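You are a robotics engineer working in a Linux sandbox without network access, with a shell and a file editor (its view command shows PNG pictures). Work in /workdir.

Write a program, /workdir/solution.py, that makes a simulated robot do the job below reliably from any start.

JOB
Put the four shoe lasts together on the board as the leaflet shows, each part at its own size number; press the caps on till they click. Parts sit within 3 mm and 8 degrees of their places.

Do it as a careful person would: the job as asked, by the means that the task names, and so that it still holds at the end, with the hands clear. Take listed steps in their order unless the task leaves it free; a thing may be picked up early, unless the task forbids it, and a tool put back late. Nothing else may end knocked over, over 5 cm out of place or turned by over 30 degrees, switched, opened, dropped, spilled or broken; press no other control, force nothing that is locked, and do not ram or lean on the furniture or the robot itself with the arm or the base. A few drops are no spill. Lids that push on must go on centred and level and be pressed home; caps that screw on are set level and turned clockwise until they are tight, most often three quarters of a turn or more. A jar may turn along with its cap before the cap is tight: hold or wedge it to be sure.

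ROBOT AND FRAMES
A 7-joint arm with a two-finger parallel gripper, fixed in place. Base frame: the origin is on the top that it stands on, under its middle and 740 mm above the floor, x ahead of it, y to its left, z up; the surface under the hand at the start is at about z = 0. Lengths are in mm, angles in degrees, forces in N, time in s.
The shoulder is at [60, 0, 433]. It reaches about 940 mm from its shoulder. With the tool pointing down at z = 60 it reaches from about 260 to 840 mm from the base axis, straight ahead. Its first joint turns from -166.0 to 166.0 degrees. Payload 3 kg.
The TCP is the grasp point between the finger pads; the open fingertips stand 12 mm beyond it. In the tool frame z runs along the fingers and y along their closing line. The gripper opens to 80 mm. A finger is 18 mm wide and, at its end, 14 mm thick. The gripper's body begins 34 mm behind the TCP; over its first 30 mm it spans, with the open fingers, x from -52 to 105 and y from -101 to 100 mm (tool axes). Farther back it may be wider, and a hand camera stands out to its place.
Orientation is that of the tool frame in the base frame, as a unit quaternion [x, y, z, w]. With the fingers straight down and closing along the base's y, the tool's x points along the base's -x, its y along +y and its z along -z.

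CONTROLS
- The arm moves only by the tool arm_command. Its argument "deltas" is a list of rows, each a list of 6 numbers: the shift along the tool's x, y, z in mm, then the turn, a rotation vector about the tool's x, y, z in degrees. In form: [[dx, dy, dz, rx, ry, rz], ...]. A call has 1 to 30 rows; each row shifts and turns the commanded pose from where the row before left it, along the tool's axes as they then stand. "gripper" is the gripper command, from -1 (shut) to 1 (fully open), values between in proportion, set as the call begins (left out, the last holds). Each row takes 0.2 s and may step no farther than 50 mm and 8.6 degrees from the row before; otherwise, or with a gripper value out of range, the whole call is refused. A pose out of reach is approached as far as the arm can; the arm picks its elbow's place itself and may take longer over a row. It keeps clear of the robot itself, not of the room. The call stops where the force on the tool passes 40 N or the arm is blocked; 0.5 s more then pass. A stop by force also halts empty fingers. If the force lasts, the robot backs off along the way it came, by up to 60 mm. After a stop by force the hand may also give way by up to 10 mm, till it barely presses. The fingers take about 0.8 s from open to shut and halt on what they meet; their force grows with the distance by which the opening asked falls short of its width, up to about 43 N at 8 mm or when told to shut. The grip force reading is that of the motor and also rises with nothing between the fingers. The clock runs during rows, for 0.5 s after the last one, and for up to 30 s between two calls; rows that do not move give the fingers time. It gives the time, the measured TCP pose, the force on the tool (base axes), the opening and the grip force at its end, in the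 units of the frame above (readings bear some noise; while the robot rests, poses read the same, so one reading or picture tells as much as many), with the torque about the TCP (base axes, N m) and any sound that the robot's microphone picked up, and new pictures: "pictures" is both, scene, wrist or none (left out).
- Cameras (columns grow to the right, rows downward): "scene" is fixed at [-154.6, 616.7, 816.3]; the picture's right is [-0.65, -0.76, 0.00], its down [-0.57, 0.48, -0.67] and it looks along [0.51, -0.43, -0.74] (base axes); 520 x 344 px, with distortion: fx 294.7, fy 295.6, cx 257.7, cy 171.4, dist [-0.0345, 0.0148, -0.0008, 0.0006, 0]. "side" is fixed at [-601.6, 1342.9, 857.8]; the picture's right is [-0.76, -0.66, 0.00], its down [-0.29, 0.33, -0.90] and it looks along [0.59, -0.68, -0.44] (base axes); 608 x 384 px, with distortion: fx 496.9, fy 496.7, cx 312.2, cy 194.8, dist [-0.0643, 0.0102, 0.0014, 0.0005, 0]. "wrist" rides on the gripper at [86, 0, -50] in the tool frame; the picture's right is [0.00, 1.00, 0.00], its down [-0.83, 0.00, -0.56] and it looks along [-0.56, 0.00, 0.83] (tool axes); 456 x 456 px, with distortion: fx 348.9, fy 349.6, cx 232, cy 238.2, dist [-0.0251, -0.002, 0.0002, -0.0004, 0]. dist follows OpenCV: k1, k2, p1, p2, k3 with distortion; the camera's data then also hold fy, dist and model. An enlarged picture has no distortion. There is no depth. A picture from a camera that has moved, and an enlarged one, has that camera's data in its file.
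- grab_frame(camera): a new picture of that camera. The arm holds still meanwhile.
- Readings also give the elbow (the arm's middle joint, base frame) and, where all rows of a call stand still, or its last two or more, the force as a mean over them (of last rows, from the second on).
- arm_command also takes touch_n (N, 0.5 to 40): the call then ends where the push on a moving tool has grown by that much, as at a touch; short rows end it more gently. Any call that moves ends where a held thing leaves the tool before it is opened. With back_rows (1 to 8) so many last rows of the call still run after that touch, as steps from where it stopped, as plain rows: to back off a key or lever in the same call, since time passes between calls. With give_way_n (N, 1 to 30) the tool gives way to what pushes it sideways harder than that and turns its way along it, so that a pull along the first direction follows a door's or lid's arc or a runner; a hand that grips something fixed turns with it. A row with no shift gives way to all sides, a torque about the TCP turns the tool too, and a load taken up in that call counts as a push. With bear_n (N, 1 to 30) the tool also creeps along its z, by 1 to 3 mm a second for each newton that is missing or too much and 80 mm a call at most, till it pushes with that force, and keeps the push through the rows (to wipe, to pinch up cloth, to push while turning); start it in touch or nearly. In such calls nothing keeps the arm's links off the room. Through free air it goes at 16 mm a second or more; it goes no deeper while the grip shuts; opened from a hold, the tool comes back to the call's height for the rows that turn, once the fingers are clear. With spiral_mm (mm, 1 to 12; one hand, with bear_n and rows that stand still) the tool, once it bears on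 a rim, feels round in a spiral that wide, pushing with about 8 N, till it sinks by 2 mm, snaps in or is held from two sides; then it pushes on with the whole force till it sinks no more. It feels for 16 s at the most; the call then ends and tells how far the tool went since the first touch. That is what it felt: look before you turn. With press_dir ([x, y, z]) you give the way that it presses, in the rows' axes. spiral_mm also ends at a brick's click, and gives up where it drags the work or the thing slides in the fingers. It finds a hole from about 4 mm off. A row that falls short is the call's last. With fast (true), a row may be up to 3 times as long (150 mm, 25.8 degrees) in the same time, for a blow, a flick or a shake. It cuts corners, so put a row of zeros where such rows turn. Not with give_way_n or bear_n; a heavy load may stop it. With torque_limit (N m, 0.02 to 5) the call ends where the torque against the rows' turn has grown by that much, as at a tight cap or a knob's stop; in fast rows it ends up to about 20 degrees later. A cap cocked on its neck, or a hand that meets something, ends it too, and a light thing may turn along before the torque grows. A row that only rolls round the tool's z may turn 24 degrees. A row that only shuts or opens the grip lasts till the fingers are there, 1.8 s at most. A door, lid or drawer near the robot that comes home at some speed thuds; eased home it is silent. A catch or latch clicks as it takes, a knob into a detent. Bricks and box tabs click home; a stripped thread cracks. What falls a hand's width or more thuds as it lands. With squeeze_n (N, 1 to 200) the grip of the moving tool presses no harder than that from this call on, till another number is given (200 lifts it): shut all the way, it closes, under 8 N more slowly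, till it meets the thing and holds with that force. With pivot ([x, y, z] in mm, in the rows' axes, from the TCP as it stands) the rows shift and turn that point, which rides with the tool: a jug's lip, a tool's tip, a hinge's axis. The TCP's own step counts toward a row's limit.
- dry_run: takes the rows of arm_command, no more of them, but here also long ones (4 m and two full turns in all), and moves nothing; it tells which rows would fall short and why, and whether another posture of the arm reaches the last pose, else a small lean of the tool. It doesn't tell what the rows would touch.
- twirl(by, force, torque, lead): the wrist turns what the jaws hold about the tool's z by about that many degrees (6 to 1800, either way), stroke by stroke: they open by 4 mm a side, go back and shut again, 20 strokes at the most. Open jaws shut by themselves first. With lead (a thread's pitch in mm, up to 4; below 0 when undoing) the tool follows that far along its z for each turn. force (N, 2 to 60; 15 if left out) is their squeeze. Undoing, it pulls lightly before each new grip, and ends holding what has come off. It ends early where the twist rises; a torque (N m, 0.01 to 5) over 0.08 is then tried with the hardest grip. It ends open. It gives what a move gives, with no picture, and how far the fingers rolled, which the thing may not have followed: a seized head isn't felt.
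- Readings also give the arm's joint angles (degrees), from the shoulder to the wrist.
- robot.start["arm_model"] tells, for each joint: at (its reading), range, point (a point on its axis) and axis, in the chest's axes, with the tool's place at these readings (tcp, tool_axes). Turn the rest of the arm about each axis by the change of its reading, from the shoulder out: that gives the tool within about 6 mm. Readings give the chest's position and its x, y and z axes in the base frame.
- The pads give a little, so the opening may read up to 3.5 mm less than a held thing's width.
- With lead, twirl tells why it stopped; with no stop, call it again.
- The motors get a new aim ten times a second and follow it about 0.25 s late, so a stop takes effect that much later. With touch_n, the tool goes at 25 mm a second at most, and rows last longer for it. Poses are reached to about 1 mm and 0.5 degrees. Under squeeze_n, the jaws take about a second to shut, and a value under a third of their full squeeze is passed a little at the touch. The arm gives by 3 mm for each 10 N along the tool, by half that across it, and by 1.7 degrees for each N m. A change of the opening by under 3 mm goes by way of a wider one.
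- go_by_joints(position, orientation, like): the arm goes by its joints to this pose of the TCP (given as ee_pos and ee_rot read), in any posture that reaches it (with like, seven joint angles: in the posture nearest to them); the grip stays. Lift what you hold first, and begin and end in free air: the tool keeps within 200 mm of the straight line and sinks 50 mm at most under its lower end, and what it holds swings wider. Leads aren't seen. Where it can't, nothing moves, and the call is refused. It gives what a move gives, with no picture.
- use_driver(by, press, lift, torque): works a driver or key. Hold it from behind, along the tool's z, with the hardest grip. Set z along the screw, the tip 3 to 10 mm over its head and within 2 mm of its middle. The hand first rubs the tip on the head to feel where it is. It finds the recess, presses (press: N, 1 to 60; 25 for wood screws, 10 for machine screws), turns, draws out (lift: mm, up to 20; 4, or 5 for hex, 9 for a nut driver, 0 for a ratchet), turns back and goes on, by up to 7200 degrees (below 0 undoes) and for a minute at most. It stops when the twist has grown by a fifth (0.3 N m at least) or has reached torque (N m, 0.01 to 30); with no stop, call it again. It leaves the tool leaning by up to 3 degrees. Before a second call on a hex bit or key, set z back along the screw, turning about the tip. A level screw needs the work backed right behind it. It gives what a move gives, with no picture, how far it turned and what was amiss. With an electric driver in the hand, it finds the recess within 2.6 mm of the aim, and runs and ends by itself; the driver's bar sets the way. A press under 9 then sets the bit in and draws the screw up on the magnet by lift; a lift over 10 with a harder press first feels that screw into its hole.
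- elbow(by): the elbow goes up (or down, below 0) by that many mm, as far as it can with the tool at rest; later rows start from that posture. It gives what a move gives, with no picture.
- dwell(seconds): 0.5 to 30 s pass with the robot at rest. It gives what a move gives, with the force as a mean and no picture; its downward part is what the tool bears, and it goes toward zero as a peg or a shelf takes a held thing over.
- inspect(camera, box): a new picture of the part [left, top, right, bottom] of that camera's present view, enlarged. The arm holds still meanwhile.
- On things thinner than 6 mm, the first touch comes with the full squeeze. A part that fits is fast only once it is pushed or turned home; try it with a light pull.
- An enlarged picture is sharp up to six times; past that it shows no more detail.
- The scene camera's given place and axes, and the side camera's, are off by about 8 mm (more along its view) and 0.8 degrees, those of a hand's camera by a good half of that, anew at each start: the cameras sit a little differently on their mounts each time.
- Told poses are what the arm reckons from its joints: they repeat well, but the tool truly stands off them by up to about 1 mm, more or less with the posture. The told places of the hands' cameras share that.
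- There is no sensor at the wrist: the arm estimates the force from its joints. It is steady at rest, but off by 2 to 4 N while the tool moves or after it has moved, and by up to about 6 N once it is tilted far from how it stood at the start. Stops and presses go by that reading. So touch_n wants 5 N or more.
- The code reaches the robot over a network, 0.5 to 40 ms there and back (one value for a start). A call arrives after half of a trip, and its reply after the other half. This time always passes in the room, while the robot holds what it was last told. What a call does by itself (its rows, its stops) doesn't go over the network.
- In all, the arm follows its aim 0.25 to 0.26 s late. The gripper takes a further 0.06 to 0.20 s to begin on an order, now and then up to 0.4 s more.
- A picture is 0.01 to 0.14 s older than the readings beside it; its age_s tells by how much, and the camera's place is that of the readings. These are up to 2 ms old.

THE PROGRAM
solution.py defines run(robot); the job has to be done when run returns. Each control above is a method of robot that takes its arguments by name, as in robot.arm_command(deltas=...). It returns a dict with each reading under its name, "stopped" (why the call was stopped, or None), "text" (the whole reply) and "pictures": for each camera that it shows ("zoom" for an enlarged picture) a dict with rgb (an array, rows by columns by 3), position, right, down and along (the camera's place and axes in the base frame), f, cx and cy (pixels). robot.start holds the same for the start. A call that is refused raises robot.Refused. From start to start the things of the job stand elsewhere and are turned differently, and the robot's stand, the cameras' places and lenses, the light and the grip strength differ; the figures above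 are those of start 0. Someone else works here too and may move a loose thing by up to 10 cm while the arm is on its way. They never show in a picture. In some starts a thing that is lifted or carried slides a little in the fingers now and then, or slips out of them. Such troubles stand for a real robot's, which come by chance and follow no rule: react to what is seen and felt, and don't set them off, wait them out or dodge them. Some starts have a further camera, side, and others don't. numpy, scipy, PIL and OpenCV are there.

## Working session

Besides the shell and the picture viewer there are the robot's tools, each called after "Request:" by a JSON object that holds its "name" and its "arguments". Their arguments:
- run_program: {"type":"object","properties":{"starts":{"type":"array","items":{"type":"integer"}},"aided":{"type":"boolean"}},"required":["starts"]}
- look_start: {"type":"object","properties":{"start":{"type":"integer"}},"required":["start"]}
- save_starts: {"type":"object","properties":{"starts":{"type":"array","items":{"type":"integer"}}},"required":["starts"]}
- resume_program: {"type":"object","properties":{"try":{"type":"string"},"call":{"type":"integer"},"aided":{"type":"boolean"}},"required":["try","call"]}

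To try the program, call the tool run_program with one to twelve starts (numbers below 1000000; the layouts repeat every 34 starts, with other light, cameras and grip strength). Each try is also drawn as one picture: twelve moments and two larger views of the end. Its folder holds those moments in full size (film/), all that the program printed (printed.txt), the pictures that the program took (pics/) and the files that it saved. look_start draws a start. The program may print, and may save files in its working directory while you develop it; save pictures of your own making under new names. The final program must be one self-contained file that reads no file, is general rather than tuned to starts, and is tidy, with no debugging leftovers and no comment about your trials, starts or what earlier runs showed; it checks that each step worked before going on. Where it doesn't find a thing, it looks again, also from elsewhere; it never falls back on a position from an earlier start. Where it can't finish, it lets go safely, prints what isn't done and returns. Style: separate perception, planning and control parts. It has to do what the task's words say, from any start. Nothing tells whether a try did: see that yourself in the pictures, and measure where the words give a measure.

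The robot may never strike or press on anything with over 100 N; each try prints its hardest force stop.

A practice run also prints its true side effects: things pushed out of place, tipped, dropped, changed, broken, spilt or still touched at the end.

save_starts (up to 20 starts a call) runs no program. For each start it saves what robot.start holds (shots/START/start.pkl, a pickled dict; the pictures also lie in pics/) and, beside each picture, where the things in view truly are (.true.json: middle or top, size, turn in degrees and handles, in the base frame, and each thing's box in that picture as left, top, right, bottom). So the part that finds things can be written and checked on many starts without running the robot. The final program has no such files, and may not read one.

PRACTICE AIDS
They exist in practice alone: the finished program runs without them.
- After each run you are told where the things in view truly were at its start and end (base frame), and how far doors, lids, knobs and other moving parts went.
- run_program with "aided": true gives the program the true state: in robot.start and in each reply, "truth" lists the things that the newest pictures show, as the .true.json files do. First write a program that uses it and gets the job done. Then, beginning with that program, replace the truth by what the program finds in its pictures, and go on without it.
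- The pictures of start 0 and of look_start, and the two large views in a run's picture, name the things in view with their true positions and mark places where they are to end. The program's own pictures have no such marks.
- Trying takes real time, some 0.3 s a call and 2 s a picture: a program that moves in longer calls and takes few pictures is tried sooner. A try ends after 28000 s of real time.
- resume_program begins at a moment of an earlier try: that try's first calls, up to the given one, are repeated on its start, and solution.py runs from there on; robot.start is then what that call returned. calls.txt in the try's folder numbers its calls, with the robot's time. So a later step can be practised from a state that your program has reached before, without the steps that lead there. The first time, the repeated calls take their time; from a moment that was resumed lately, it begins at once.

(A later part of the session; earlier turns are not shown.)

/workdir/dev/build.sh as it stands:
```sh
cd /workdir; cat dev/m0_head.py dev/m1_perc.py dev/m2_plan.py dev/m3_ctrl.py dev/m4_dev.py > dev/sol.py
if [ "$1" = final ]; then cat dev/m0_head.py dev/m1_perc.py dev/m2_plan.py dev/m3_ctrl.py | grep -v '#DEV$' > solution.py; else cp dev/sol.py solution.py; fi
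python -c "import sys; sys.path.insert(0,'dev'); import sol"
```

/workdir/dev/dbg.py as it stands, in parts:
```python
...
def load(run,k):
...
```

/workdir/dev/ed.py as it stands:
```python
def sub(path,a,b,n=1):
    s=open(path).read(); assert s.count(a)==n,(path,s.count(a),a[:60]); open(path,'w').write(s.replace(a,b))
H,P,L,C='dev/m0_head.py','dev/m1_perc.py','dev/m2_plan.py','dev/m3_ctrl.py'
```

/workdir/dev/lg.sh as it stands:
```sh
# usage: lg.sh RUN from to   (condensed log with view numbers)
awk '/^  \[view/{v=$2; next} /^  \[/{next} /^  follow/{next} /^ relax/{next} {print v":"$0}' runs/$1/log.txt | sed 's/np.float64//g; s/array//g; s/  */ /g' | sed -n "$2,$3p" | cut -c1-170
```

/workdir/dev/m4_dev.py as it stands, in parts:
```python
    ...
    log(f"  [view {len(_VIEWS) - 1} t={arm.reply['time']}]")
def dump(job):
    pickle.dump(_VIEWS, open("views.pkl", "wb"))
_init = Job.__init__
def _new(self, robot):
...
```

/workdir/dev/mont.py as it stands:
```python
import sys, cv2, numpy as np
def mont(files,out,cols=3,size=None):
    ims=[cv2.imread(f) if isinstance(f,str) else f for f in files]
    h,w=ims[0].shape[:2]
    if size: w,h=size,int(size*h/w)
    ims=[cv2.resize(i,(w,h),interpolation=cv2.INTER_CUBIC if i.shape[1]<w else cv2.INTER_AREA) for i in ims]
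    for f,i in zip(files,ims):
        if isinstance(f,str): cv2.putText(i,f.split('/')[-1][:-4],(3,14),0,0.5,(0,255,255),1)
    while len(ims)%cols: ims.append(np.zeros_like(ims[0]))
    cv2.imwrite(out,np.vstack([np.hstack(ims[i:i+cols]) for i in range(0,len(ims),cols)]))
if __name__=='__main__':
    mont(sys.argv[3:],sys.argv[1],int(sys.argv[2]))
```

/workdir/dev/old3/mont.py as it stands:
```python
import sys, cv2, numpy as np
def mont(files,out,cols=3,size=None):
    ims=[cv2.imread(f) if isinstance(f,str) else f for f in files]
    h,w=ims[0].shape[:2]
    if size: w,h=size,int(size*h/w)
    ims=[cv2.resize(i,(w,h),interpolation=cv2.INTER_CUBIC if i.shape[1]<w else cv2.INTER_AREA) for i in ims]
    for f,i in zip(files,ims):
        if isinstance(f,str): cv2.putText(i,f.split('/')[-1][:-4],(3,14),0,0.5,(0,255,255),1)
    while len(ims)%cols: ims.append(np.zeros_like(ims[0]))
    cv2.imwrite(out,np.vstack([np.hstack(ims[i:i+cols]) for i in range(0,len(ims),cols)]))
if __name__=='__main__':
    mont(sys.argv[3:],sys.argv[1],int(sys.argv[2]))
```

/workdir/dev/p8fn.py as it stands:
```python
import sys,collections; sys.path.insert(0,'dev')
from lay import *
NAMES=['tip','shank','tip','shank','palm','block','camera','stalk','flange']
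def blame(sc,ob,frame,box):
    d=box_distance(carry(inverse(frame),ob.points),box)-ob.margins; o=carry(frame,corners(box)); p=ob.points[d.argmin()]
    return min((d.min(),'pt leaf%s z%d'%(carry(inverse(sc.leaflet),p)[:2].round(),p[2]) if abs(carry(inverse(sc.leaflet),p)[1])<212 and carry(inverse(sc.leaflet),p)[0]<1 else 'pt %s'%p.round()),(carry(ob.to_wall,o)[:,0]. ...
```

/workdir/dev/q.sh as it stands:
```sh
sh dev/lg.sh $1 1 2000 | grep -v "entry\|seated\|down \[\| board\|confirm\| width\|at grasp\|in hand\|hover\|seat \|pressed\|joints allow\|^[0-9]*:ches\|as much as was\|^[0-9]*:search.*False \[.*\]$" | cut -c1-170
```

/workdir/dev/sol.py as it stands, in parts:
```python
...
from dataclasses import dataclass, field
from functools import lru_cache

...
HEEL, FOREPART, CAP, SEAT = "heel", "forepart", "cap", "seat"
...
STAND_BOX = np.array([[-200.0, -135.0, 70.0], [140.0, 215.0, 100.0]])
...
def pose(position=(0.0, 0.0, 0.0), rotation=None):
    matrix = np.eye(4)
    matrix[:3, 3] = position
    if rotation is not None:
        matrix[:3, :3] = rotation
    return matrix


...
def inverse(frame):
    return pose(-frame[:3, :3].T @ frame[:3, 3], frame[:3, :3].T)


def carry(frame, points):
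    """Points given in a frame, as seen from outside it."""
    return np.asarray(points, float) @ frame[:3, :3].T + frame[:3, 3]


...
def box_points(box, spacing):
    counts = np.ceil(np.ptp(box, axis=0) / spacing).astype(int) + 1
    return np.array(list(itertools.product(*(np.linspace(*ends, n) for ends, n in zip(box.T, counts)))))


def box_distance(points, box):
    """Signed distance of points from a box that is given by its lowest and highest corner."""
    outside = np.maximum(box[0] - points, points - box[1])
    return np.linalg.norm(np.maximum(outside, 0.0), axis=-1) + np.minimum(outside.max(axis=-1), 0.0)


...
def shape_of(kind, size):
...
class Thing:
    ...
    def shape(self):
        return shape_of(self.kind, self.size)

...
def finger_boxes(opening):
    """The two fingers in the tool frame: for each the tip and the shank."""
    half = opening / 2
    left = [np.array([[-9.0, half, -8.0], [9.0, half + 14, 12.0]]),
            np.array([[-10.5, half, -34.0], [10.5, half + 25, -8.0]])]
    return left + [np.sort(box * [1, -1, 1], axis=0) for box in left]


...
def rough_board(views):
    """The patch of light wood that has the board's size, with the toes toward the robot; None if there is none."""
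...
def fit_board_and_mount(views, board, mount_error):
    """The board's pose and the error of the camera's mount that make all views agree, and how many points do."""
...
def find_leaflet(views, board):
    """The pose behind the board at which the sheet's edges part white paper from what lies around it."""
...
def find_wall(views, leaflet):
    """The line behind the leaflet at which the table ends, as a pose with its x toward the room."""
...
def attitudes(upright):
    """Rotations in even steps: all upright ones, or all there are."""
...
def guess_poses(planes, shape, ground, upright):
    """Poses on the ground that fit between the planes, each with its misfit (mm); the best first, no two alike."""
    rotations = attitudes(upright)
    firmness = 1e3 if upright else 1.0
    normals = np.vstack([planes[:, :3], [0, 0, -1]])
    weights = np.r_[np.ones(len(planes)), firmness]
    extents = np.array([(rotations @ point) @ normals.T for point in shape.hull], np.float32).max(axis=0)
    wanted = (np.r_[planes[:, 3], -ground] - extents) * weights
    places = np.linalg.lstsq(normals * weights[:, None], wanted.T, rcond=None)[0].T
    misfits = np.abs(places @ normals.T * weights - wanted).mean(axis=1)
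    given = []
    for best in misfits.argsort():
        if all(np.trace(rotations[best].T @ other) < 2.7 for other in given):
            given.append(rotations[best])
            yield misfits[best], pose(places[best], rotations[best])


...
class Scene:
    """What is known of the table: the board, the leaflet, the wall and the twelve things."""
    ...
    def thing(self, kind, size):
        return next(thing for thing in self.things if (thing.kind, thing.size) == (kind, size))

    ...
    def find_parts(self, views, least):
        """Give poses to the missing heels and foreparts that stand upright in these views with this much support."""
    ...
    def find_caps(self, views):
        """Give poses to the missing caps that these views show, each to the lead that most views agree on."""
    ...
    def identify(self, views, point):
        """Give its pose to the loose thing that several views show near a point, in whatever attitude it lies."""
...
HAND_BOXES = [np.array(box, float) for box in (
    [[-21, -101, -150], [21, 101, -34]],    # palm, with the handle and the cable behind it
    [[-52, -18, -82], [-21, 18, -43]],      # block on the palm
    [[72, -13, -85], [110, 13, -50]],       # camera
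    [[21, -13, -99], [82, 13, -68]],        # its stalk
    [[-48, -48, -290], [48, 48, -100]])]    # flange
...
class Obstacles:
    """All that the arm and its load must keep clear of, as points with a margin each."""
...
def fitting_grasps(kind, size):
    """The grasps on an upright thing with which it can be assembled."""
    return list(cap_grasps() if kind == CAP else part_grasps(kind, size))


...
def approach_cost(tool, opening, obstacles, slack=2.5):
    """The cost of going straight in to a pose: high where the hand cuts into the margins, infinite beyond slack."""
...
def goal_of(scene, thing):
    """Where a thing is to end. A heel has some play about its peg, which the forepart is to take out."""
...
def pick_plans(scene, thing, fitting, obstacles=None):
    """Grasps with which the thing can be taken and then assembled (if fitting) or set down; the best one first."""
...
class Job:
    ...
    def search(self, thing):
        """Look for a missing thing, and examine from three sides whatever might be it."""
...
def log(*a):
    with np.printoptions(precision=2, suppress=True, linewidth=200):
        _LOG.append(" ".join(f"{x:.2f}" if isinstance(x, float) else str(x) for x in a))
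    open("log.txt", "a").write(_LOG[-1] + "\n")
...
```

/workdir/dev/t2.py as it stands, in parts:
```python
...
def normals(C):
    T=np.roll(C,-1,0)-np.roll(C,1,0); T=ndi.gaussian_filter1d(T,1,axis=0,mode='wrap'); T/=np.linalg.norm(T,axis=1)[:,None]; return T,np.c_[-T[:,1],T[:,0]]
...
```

```bash
cd /workdir && export OMP_NUM_THREADS=1 OPENBLAS_NUM_THREADS=1 && free -m; cat /sys/fs/cgroup/memory.max /sys/fs/cgroup/memory.events 2>/dev/null; cat > dev/e9.py <<'E'
import sys,resource; sys.path.insert(0,'dev')
from dbg import *
V=[load('025_start30',k) for k in (187,188,189,190)] if len(sys.argv)<2 else None
E
sh dev/lg.sh 025_start30 1 400 | grep "identify\|search" | head -4; python - <<'E'
import sys,resource; sys.path.insert(0,'dev')
from dbg import *
rss=lambda:resource.getrusage(resource.RUSAGE_SELF).ru_maxrss//1024
print('import',rss()); print(len(attitudes(False)),[len(shape_of(k,27).hull) for k in (HEEL,FOREPART)])
import re
L=open('runs/025_start30/log.txt').read().split('\n'); i=[n for n,l in enumerate(L) if 'identify forepart 21' in l][0]
ks=[int(re.search(r'view (\d+)',l).group(1)) for l in L[:i] if '[view' in l][-4:]
X=[load('025_start30',k) for k in ks]; print('loaded',rss()); sc=X[-1][1]; t=time.time()
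sc.identify([x[0] for x in X],np.array([39.87,463.77,25.])); print('identify',rss(),time.time()-t,sc.thing(FOREPART,21).pose[:3,3])
E
```

```text
               total        used        free      shared  buff/cache   available
Mem:            3984         325        3700          13         165        3659
Swap:              0           0           0
13:search heel 21 [ 436.5 -168.2 0. ] False [439.76 -56.47 25. ]
16: identify heel 21 [0.94 0.61 0.51 0.47 0.41 0.45 0.37 0.41] 104.00 [430.57 -25.31 25.57]
20:search heel 21 [ 466.39 -177.71 31.72] False [ 467.99 -179.96 25. ]
23: identify heel 21 [0.93 0.69 0.54 0.43 0.45 0.44 0.46 0.43] 0.56 [ 461.65 -204.46 -0.42]
import 92
3600 [237, 221]
loaded 242
identify 1570 4.793677091598511 [ 76.02 468.44  -0.  ]
```

```bash
cd /workdir && export OMP_NUM_THREADS=1 OPENBLAS_NUM_THREADS=1 && cat > /tmp/e.py <<'E'
import sys; sys.path.insert(0,'dev')
from ed import *
sub(P,"    extents = np.array([(rotations @ point) @ normals.T for point in shape.hull], np.float32).max(axis=0)\n","    extents = reduce(np.maximum, ((rotations @ point) @ normals.T for point in shape.hull))\n")
sub(H,"from functools import lru_cache","from functools import lru_cache, reduce")
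sub('dev/m4_dev.py','''def dump(job):
''','''def dump(job):
    import resource; log("PEAK MB", resource.getrusage(resource.RUSAGE_SELF).ru_maxrss // 1024, "cpu", time.process_time())
''')
E
python /tmp/e.py && sh dev/build.sh && python - <<'E'
import sys,resource,re; sys.path.insert(0,'dev')
from dbg import *
rss=lambda:resource.getrusage(resource.RUSAGE_SELF).ru_maxrss//1024
L=open('runs/025_start30/log.txt').read().split('\n'); i=[n for n,l in enumerate(L) if 'identify forepart 21' in l][0]
ks=[int(re.search(r'view (\d+)',l).group(1)) for l in L[:i] if '[view' in l][-4:]
X=[load('025_start30',k) for k in ks]; print('loaded',rss()); sc=X[-1][1]; t=time.time()
sc.identify([x[0] for x in X],np.array([39.87,463.77,25.])); print('identify',rss(),time.time()-t,sc.thing(FOREPART,21).pose[:3,3])
V=[load('025_start30',k)[0] for k in range(10)]
b=rough_board(V); print('rough',rss()); fit_board_and_mount(V,b,np.zeros(6)); print('fit',rss()); l=find_leaflet(V,b); print('leaf',rss()); w=find_wall(V,l); s=Scene(b,l,w); s.find_parts(V,.55); s.find_caps(V); print('parts',rss())
th=s.thing(CAP,21); next(pick_plans(s,th,False)); print('plans',rss())
E
grep "DRY" runs/025_start30/log.txt | sed -n 1,3p | cut -c1-400; sh dev/q.sh 025_start30 | grep -v "DRY\|WRIST\|fold\|search\|^[0-9]*:n;\|identify" | sed -n '12,70p' | cut -c1-150
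```

```text
loaded 240
identify 265 3.319523334503174 [ 76.02 468.44  -0.  ]
rough 337
fit 337
leaf 424
parts 424
plans 424
 DRY [ 98.   15.2 -13.  159.4  30.5   6.7  67.5] 31 [192.15 217.22  40.31] ld fall short: row 16 (row 16: the arm would meet the robot's body; short by 20.0 mm and 2.0 degrees; no clear posture reaches the last pose from here; it does with the tool turned by [11.0, 11.0, 0.0] degrees about the base axes)
 DRY [ 98.   15.2 -13.  159.4  30.5   6.7  67.5] 34 [192.15 217.22  40.31] ld fall short: row 17 (row 17: the arm would meet the robot's body; short by 20.0 mm and 0.0 degrees; no clear posture reaches the last pose from here; it does with the tool turned by [11.0, 11.0, 0.0] degrees about the base axes)
 DRY [ 24.8  13.3  45.3 156.8 145.8 -16.7  57.6] 2 [192.15 217.22  40.31]  short: row 28, 29, 30 (row 28: the arm would meet the robot's body; short by 6.0 mm and 0.0 degrees; no clear posture reaches the last pose from here; it does with the tool turned by [11.0, 11.0, 0.0] degrees about the base axes)
44: set down heel 23 [ 62.31 489.78 0. ] 47.00 tilt 0.00 lean 45.92
48:take heel 23 [ 63.15 490.43 -0. ] tilt 0.00 cost 0.70 lean 0.00 t 292.60
54:take forepart 21 [120.49 356.58 0. ] tilt 0.00 cost 0.00 lean 0.00 t 317.80
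56:TROUBLE forepart 21: no place for it is in reach
57: set down forepart 21 [ 75.45 469.61 0. ] -178.00 tilt 0.00 lean 0.00
62:take forepart 23 [ 719.94 -146.89 0. ] tilt 0.00 cost 0.00 lean 0.00 t 384.90
71:take forepart 25 [164.79 461.14 -0. ] tilt 0.00 cost 0.00 lean 0.00 t 422.30
80:take forepart 27 [561.6 -53.55 -0. ] tilt 0.00 cost 0.00 lean 0.00 t 456.40
89:take forepart 21 [ 76.02 468.44 -0. ] tilt 0.00 cost 0.00 lean 0.00 t 486.50
91:TROUBLE forepart 21: no place for it is in reach
92: set down forepart 21 [138.04 438.03 0. ] 174.00 tilt 0.00 lean 0.00
97:take forepart 21 [136.66 438.61 -0. ] tilt 0.00 cost 4.50 lean 0.00 t 540.50
99:TROUBLE forepart 21: no place for it is in reach
100: set down forepart 21 [138.04 438.03 0. ] 174.00 tilt 0.00 lean 13.79
105:take forepart 21 [151.17 447.07 -0. ] tilt 0.00 cost 0.00 lean 0.00 t 601.20
107:TROUBLE forepart 21: no place for it is in reach
108: set down forepart 21 [138.04 438.03 0. ] 174.00 tilt 0.00 lean 0.00
113:take forepart 21 [136.03 438.76 -0. ] tilt 0.00 cost 6.00 lean 15.00 t 664.90
115: STOP [ 41. 6. 18. 173. 6. 16. -172.] [179.1, 203.9, 135.7] [1.5, -1.1, 0.3] 0.00 stopped in row 8: the held thing left the tool; the commanded po
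115:TROUBLE forepart 21: the arm stopped: stopped in row 8: the held thing left the tool; the commanded pose is now the measured one
120:take forepart 21 [207.5 319.35 10.92] tilt 15.02 cost 1.85 lean 14.13 t 705.70
123: set down forepart 21 [138.04 438.03 0. ] 174.00 tilt 0.00 lean 6.04
127:take forepart 21 [138.73 439.37 -0. ] tilt 0.00 cost 4.50 lean 0.00 t 748.20
129: STOP [ 61. 22. 17. 145. -23. 16. -75.] [119.4, 441.8, 140.8] [0.0, -0.1, -1.0] 0.00 stopped in row 5: the held thing left the tool; the commanded
129:TROUBLE forepart 21: the arm stopped: stopped in row 5: the held thing left the tool; the commanded pose is now the measured one
134:take forepart 21 [155.68 454.17 -0. ] tilt 0.00 cost 0.00 lean 0.00 t 784.90
136: REFUSED [ 23.6 12.8 41.8 147.3 -77.8 1.7 -79.6] [ 3.04 -0.29 55.27 151.56 -117.37 -14.7 -46.97] [149.59 376.54 264.63]
136:TROUBLE forepart 21: no place for it is in reach
137: set down forepart 21 [140.65 462.89 0. ] 174.00 tilt 0.00 lean 0.00
142:take forepart 21 [141. 462.99 -0. ] tilt 0.00 cost 6.00 lean 15.00 t 832.90
145: STOP [ 35. 17. 14. 170. -20. 8. -155.] [180.5, 204.1, 101.9] [2.0, -0.9, 0.3] 0.00 stopped in row 2: the held thing left the tool; the commanded 
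145:TROUBLE forepart 21: the arm stopped: stopped in row 2: the held thing left the tool; the commanded pose is now the measured one
150: SWING [ 67.8 -3.8 -15.5 169. -9.4 34.7 -153.9] [ 47.55 -1.44 -6.3 168.32 -3.48 38.67 -119.36] [ 59.7 -1.4 -18.7 168.2 -4. 38.9 -118.8] None 0.00
150: SWING [ 59.7 -1.4 -18.7 168.2 -4. 38.9 -118.8] [ 32.78 0.69 -2.99 167.73 1.79 42.61 -84.24] [ 52.5 0.8 -22.7 167.7 2.5 42.6 -85. ] None 0.00
150:TROUBLE forepart 21: the hand does not get at it
155: SWING [ 61.7 -2.5 -10. 167.5 -7.4 35. -155.6] [ 43.36 -0.6 -2.73 167.24 -2.31 38.85 -120.56] [ 54.2 -0.7 -13.7 167.3 -2.5 38.9 -120.4] None 0.00
155: SWING [ 54.2 -0.7 -13.7 167.3 -2.5 38.9 -120.4] [ 30.04 1.26 -0.64 167.01 2.59 42.72 -85.04] [ 47.6 1.3 -17.9 167.1 3.1 42.6 -85.2] None 0.00
155:TROUBLE forepart 21: the hand does not get at it
160: SWING [ 62.2 -2.2 -10.7 167.3 -7.5 34.8 -155.8] [ 43.66 -0.54 -3.21 167.25 -2.36 38.6 -120.44] [ 54.8 -0.4 -14.4 167.3 -2.8 38.5 -119.9] None 0.0
160: SWING [ 54.8 -0.4 -14.4 167.3 -2.8 38.5 -119.9] [ 30.24 1.29 -0.96 167.02 2.55 42.56 -84.96] [ 48.1 1.4 -18.6 167. 3.2 42.6 -85.2] None 0.00
160:TROUBLE forepart 21: the hand does not get at it
165: SWING [164.6 -0.3 -63.8 162.7 -1.5 18.4 92.6] [131.63 -0.3 -30.7 162.9 -0.8 17.92 92.07] [164.5 -0.5 -63.8 163. -1.7 17.6 92.6] None 80.00
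165: SWING [164.5 -0.5 -63.8 163. -1.7 17.6 92.6] [ 98.67 -0.3 2.4 163.1 -0.1 17.43 91.53] [149.8 -0.4 -49. 162.8 -1.2 17.9 92.3] None 80.00
165: SWING [149.8 -0.4 -49. 162.8 -1.2 17.9 92.3] [ 65.7 -0.3 35.5 163.3 0.6 16.95 91. ] [149.6 -0.4 -48.9 163.3 -1.1 16.9 92.1] None 80.00
165: SWING [149.6 -0.4 -48.9 163.3 -1.1 16.9 92.1] [111.74 -0.34 -10.85 163.28 -0.32 16.95 91.55] [149.5 -0.5 -48.9 163.2 -1.2 17. 92.1] None 80.00
165: SWING [149.5 -0.5 -48.9 163.2 -1.2 17. 92.1] [ 73.89 -0.29 27.2 163.26 0.45 17. 91. ] [149.5 -0.3 -48.8 163.2 -0.8 16.9 91.7] None 80.00
165: SWING [149.5 -0.3 -48.8 163.2 -0.8 16.9 91.7] [116.9 -0.25 -16.08 163.17 -0.3 16.97 91.35] [149.4 -0.4 -48.8 163.1 -0.9 17.1 91.8] None 80.00
165: SWING [149.4 -0.4 -48.8 163.1 -0.9 17.1 91.8] [ 84.3 -0.2 16.65 163.14 0.19 17.05 91. ] [149.4 -0.4 -48.8 163.1 -0.9 17.1 91.9] None 80.00
165: SWING [149.4 -0.4 -48.8 163.1 -0.9 17.1 91.9] [112.39 -0.34 -11.61 163.08 -0.24 17.15 91.45] [149.3 -0.4 -48.8 163. -1. 17.2 91.8] None 80.00
165: SWING [149.3 -0.4 -48.8 163. -1. 17.2 91.8] [ 75.38 -0.29 25.58 163.06 0.42 17.2 91. ] [149.3 -0.4 -48.7 163. -1. 17.2 91.8] None 80.00
165: SWING [149.3 -0.4 -48.7 163. -1. 17.2 91.8] [120.37 -0.33 -19.62 162.98 -0.43 17.25 91.4 ] [149.2 -0.5 -48.7 162.9 -1.1 17.3 91.9] None 80.00
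165: SWING [149.2 -0.5 -48.7 162.9 -1.1 17.3 91.9] [ 91.43 -0.26 9.46 162.96 0.14 17.3 91. ] [149.3 -0.5 -48.7 162.9 -1.1 17.3 91.9] None 80.00
165: SWING [149.3 -0.5 -48.7 162.9 -1.1 17.3 91.9] [119.07 -0.41 -18.28 162.86 -0.44 17.4 91.45] [149.2 -0.6 -48.7 162.8 -1.4 17.6 92.2] None 80.00
165: SWING [149.2 -0.6 -48.7 162.8 -1.4 17.6 92.2] [ 88.84 -0.32 12.13 162.82 0.23 17.5 91. ] [149.2 -0.6 -48.7 162.8 -1.4 17.6 92.2] None 80.00
165: SWING [149.2 -0.6 -48.7 162.8 -1.4 17.6 92.2] [117.94 -0.51 -17.21 162.8 -0.53 17.6 91.6 ] [149.2 -0.6 -48.7 162.8 -1.4 17.6 92.2] None 80.00
165: SWING [149.2 -0.6 -48.7 162.8 -1.4 17.6 92.2] [ 86.68 -0.41 14.27 162.8 0.34 17.6 91. ] [125.9 -0.4 -25.2 162.8 -0.5 17.6 91.5] None 80.00
165:take cap 21 [ -8.58 350.73 -0. ] tilt 0.00 cost 0.00 lean 0.00 t 1104.10
169:take cap 23 [ 394.4 -311.14 -0. ] tilt 0.00 cost 0.00 lean 0.00 t 1135.50
173:take cap 25 [ 548.66 -115.33 -0. ] tilt 0.00 cost 0.00 lean 0.00 t 1159.30
```

View /workdir/runs/025_start30/film.png

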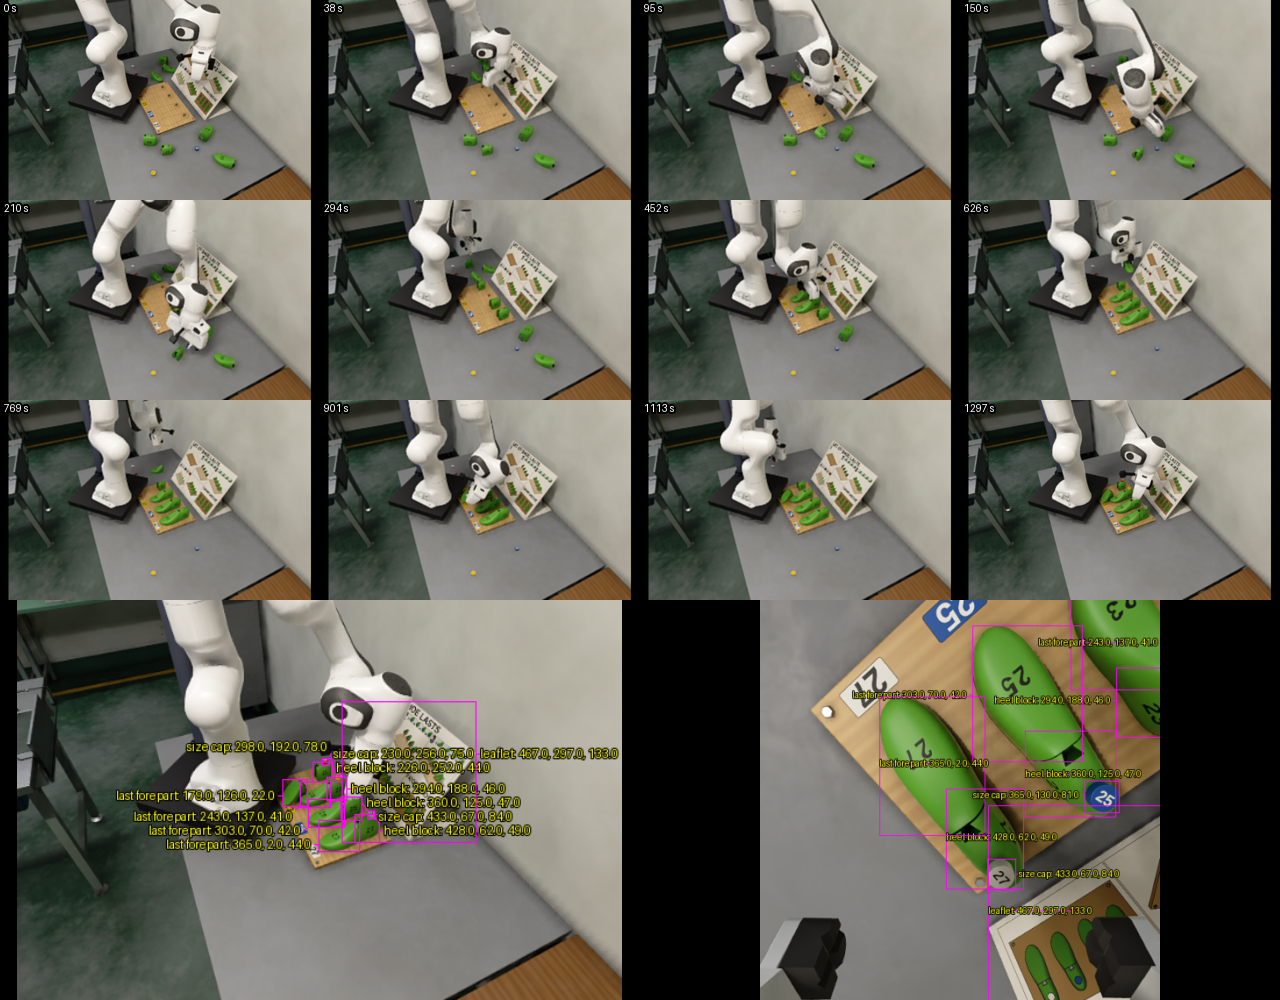

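```bash
cd /workdir && export OMP_NUM_THREADS=1 OPENBLAS_NUM_THREADS=1 && cat runs/02[0-5]*/log.txt | grep -o "degrees; [a-z].*" | sed 's/[-0-9.]\+/#/g' | cut -c1-170 | sort | uniq -c | sort -rn | head; python - <<'E'
import sys; sys.path.insert(0,'dev')
from dbg import *
from p8fn import NAMES
v,sc,held=load('025_start30',55); th=sc.thing(FOREPART,21); goal=goal_of(sc,th)
plate=box_points(STAND_BOX,2.5)
for g in fitting_grasps(FOREPART,21):
    if g.opening<min(80,g.width+17): continue
    tool=goal@g.tool; ob=Obstacles(sc,without=[th])
    d=[box_distance(carry(inverse(tool),plate),b).min() for b in finger_boxes(g.width)+HAND_BOXES]
    print('cost %.1f pitch %.0f'%(g.cost,np.degrees(np.arcsin(tool[2,0]))),tool[:3,3].round(),'plate: %.1f %s'%(min(d),NAMES[int(np.argmin(d))]),'approach %.1f'%approach_cost(tool,g.width+10,ob,slack=1.5))
E
```

```text
     62 degrees; another posture of the arm reaches the last pose)
     34 degrees; no clear posture reaches the last pose from here; it does with the tool turned by [#, #, #] degrees about the base axes)
cost 0.0 pitch -0 [193. 218.  40.] plate: 3.5 block approach 1.2
cost 1.5 pitch 15 [191. 216.  40.] plate: -7.5 block approach inf
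cost 1.5 pitch -15 [195. 220.  40.] plate: 14.6 block approach inf
cost 3.0 pitch 30 [189. 214.  39.] plate: -20.8 palm approach inf
cost 4.5 pitch -0 [193. 218.  45.] plate: 3.5 block approach 1.3
cost 6.0 pitch 15 [191. 216.  45.] plate: -7.4 block approach inf
cost 6.0 pitch -15 [195. 220.  45.] plate: 14.6 block approach 0.4
cost 7.5 pitch 30 [189. 214.  43.] plate: -20.4 palm approach inf
```

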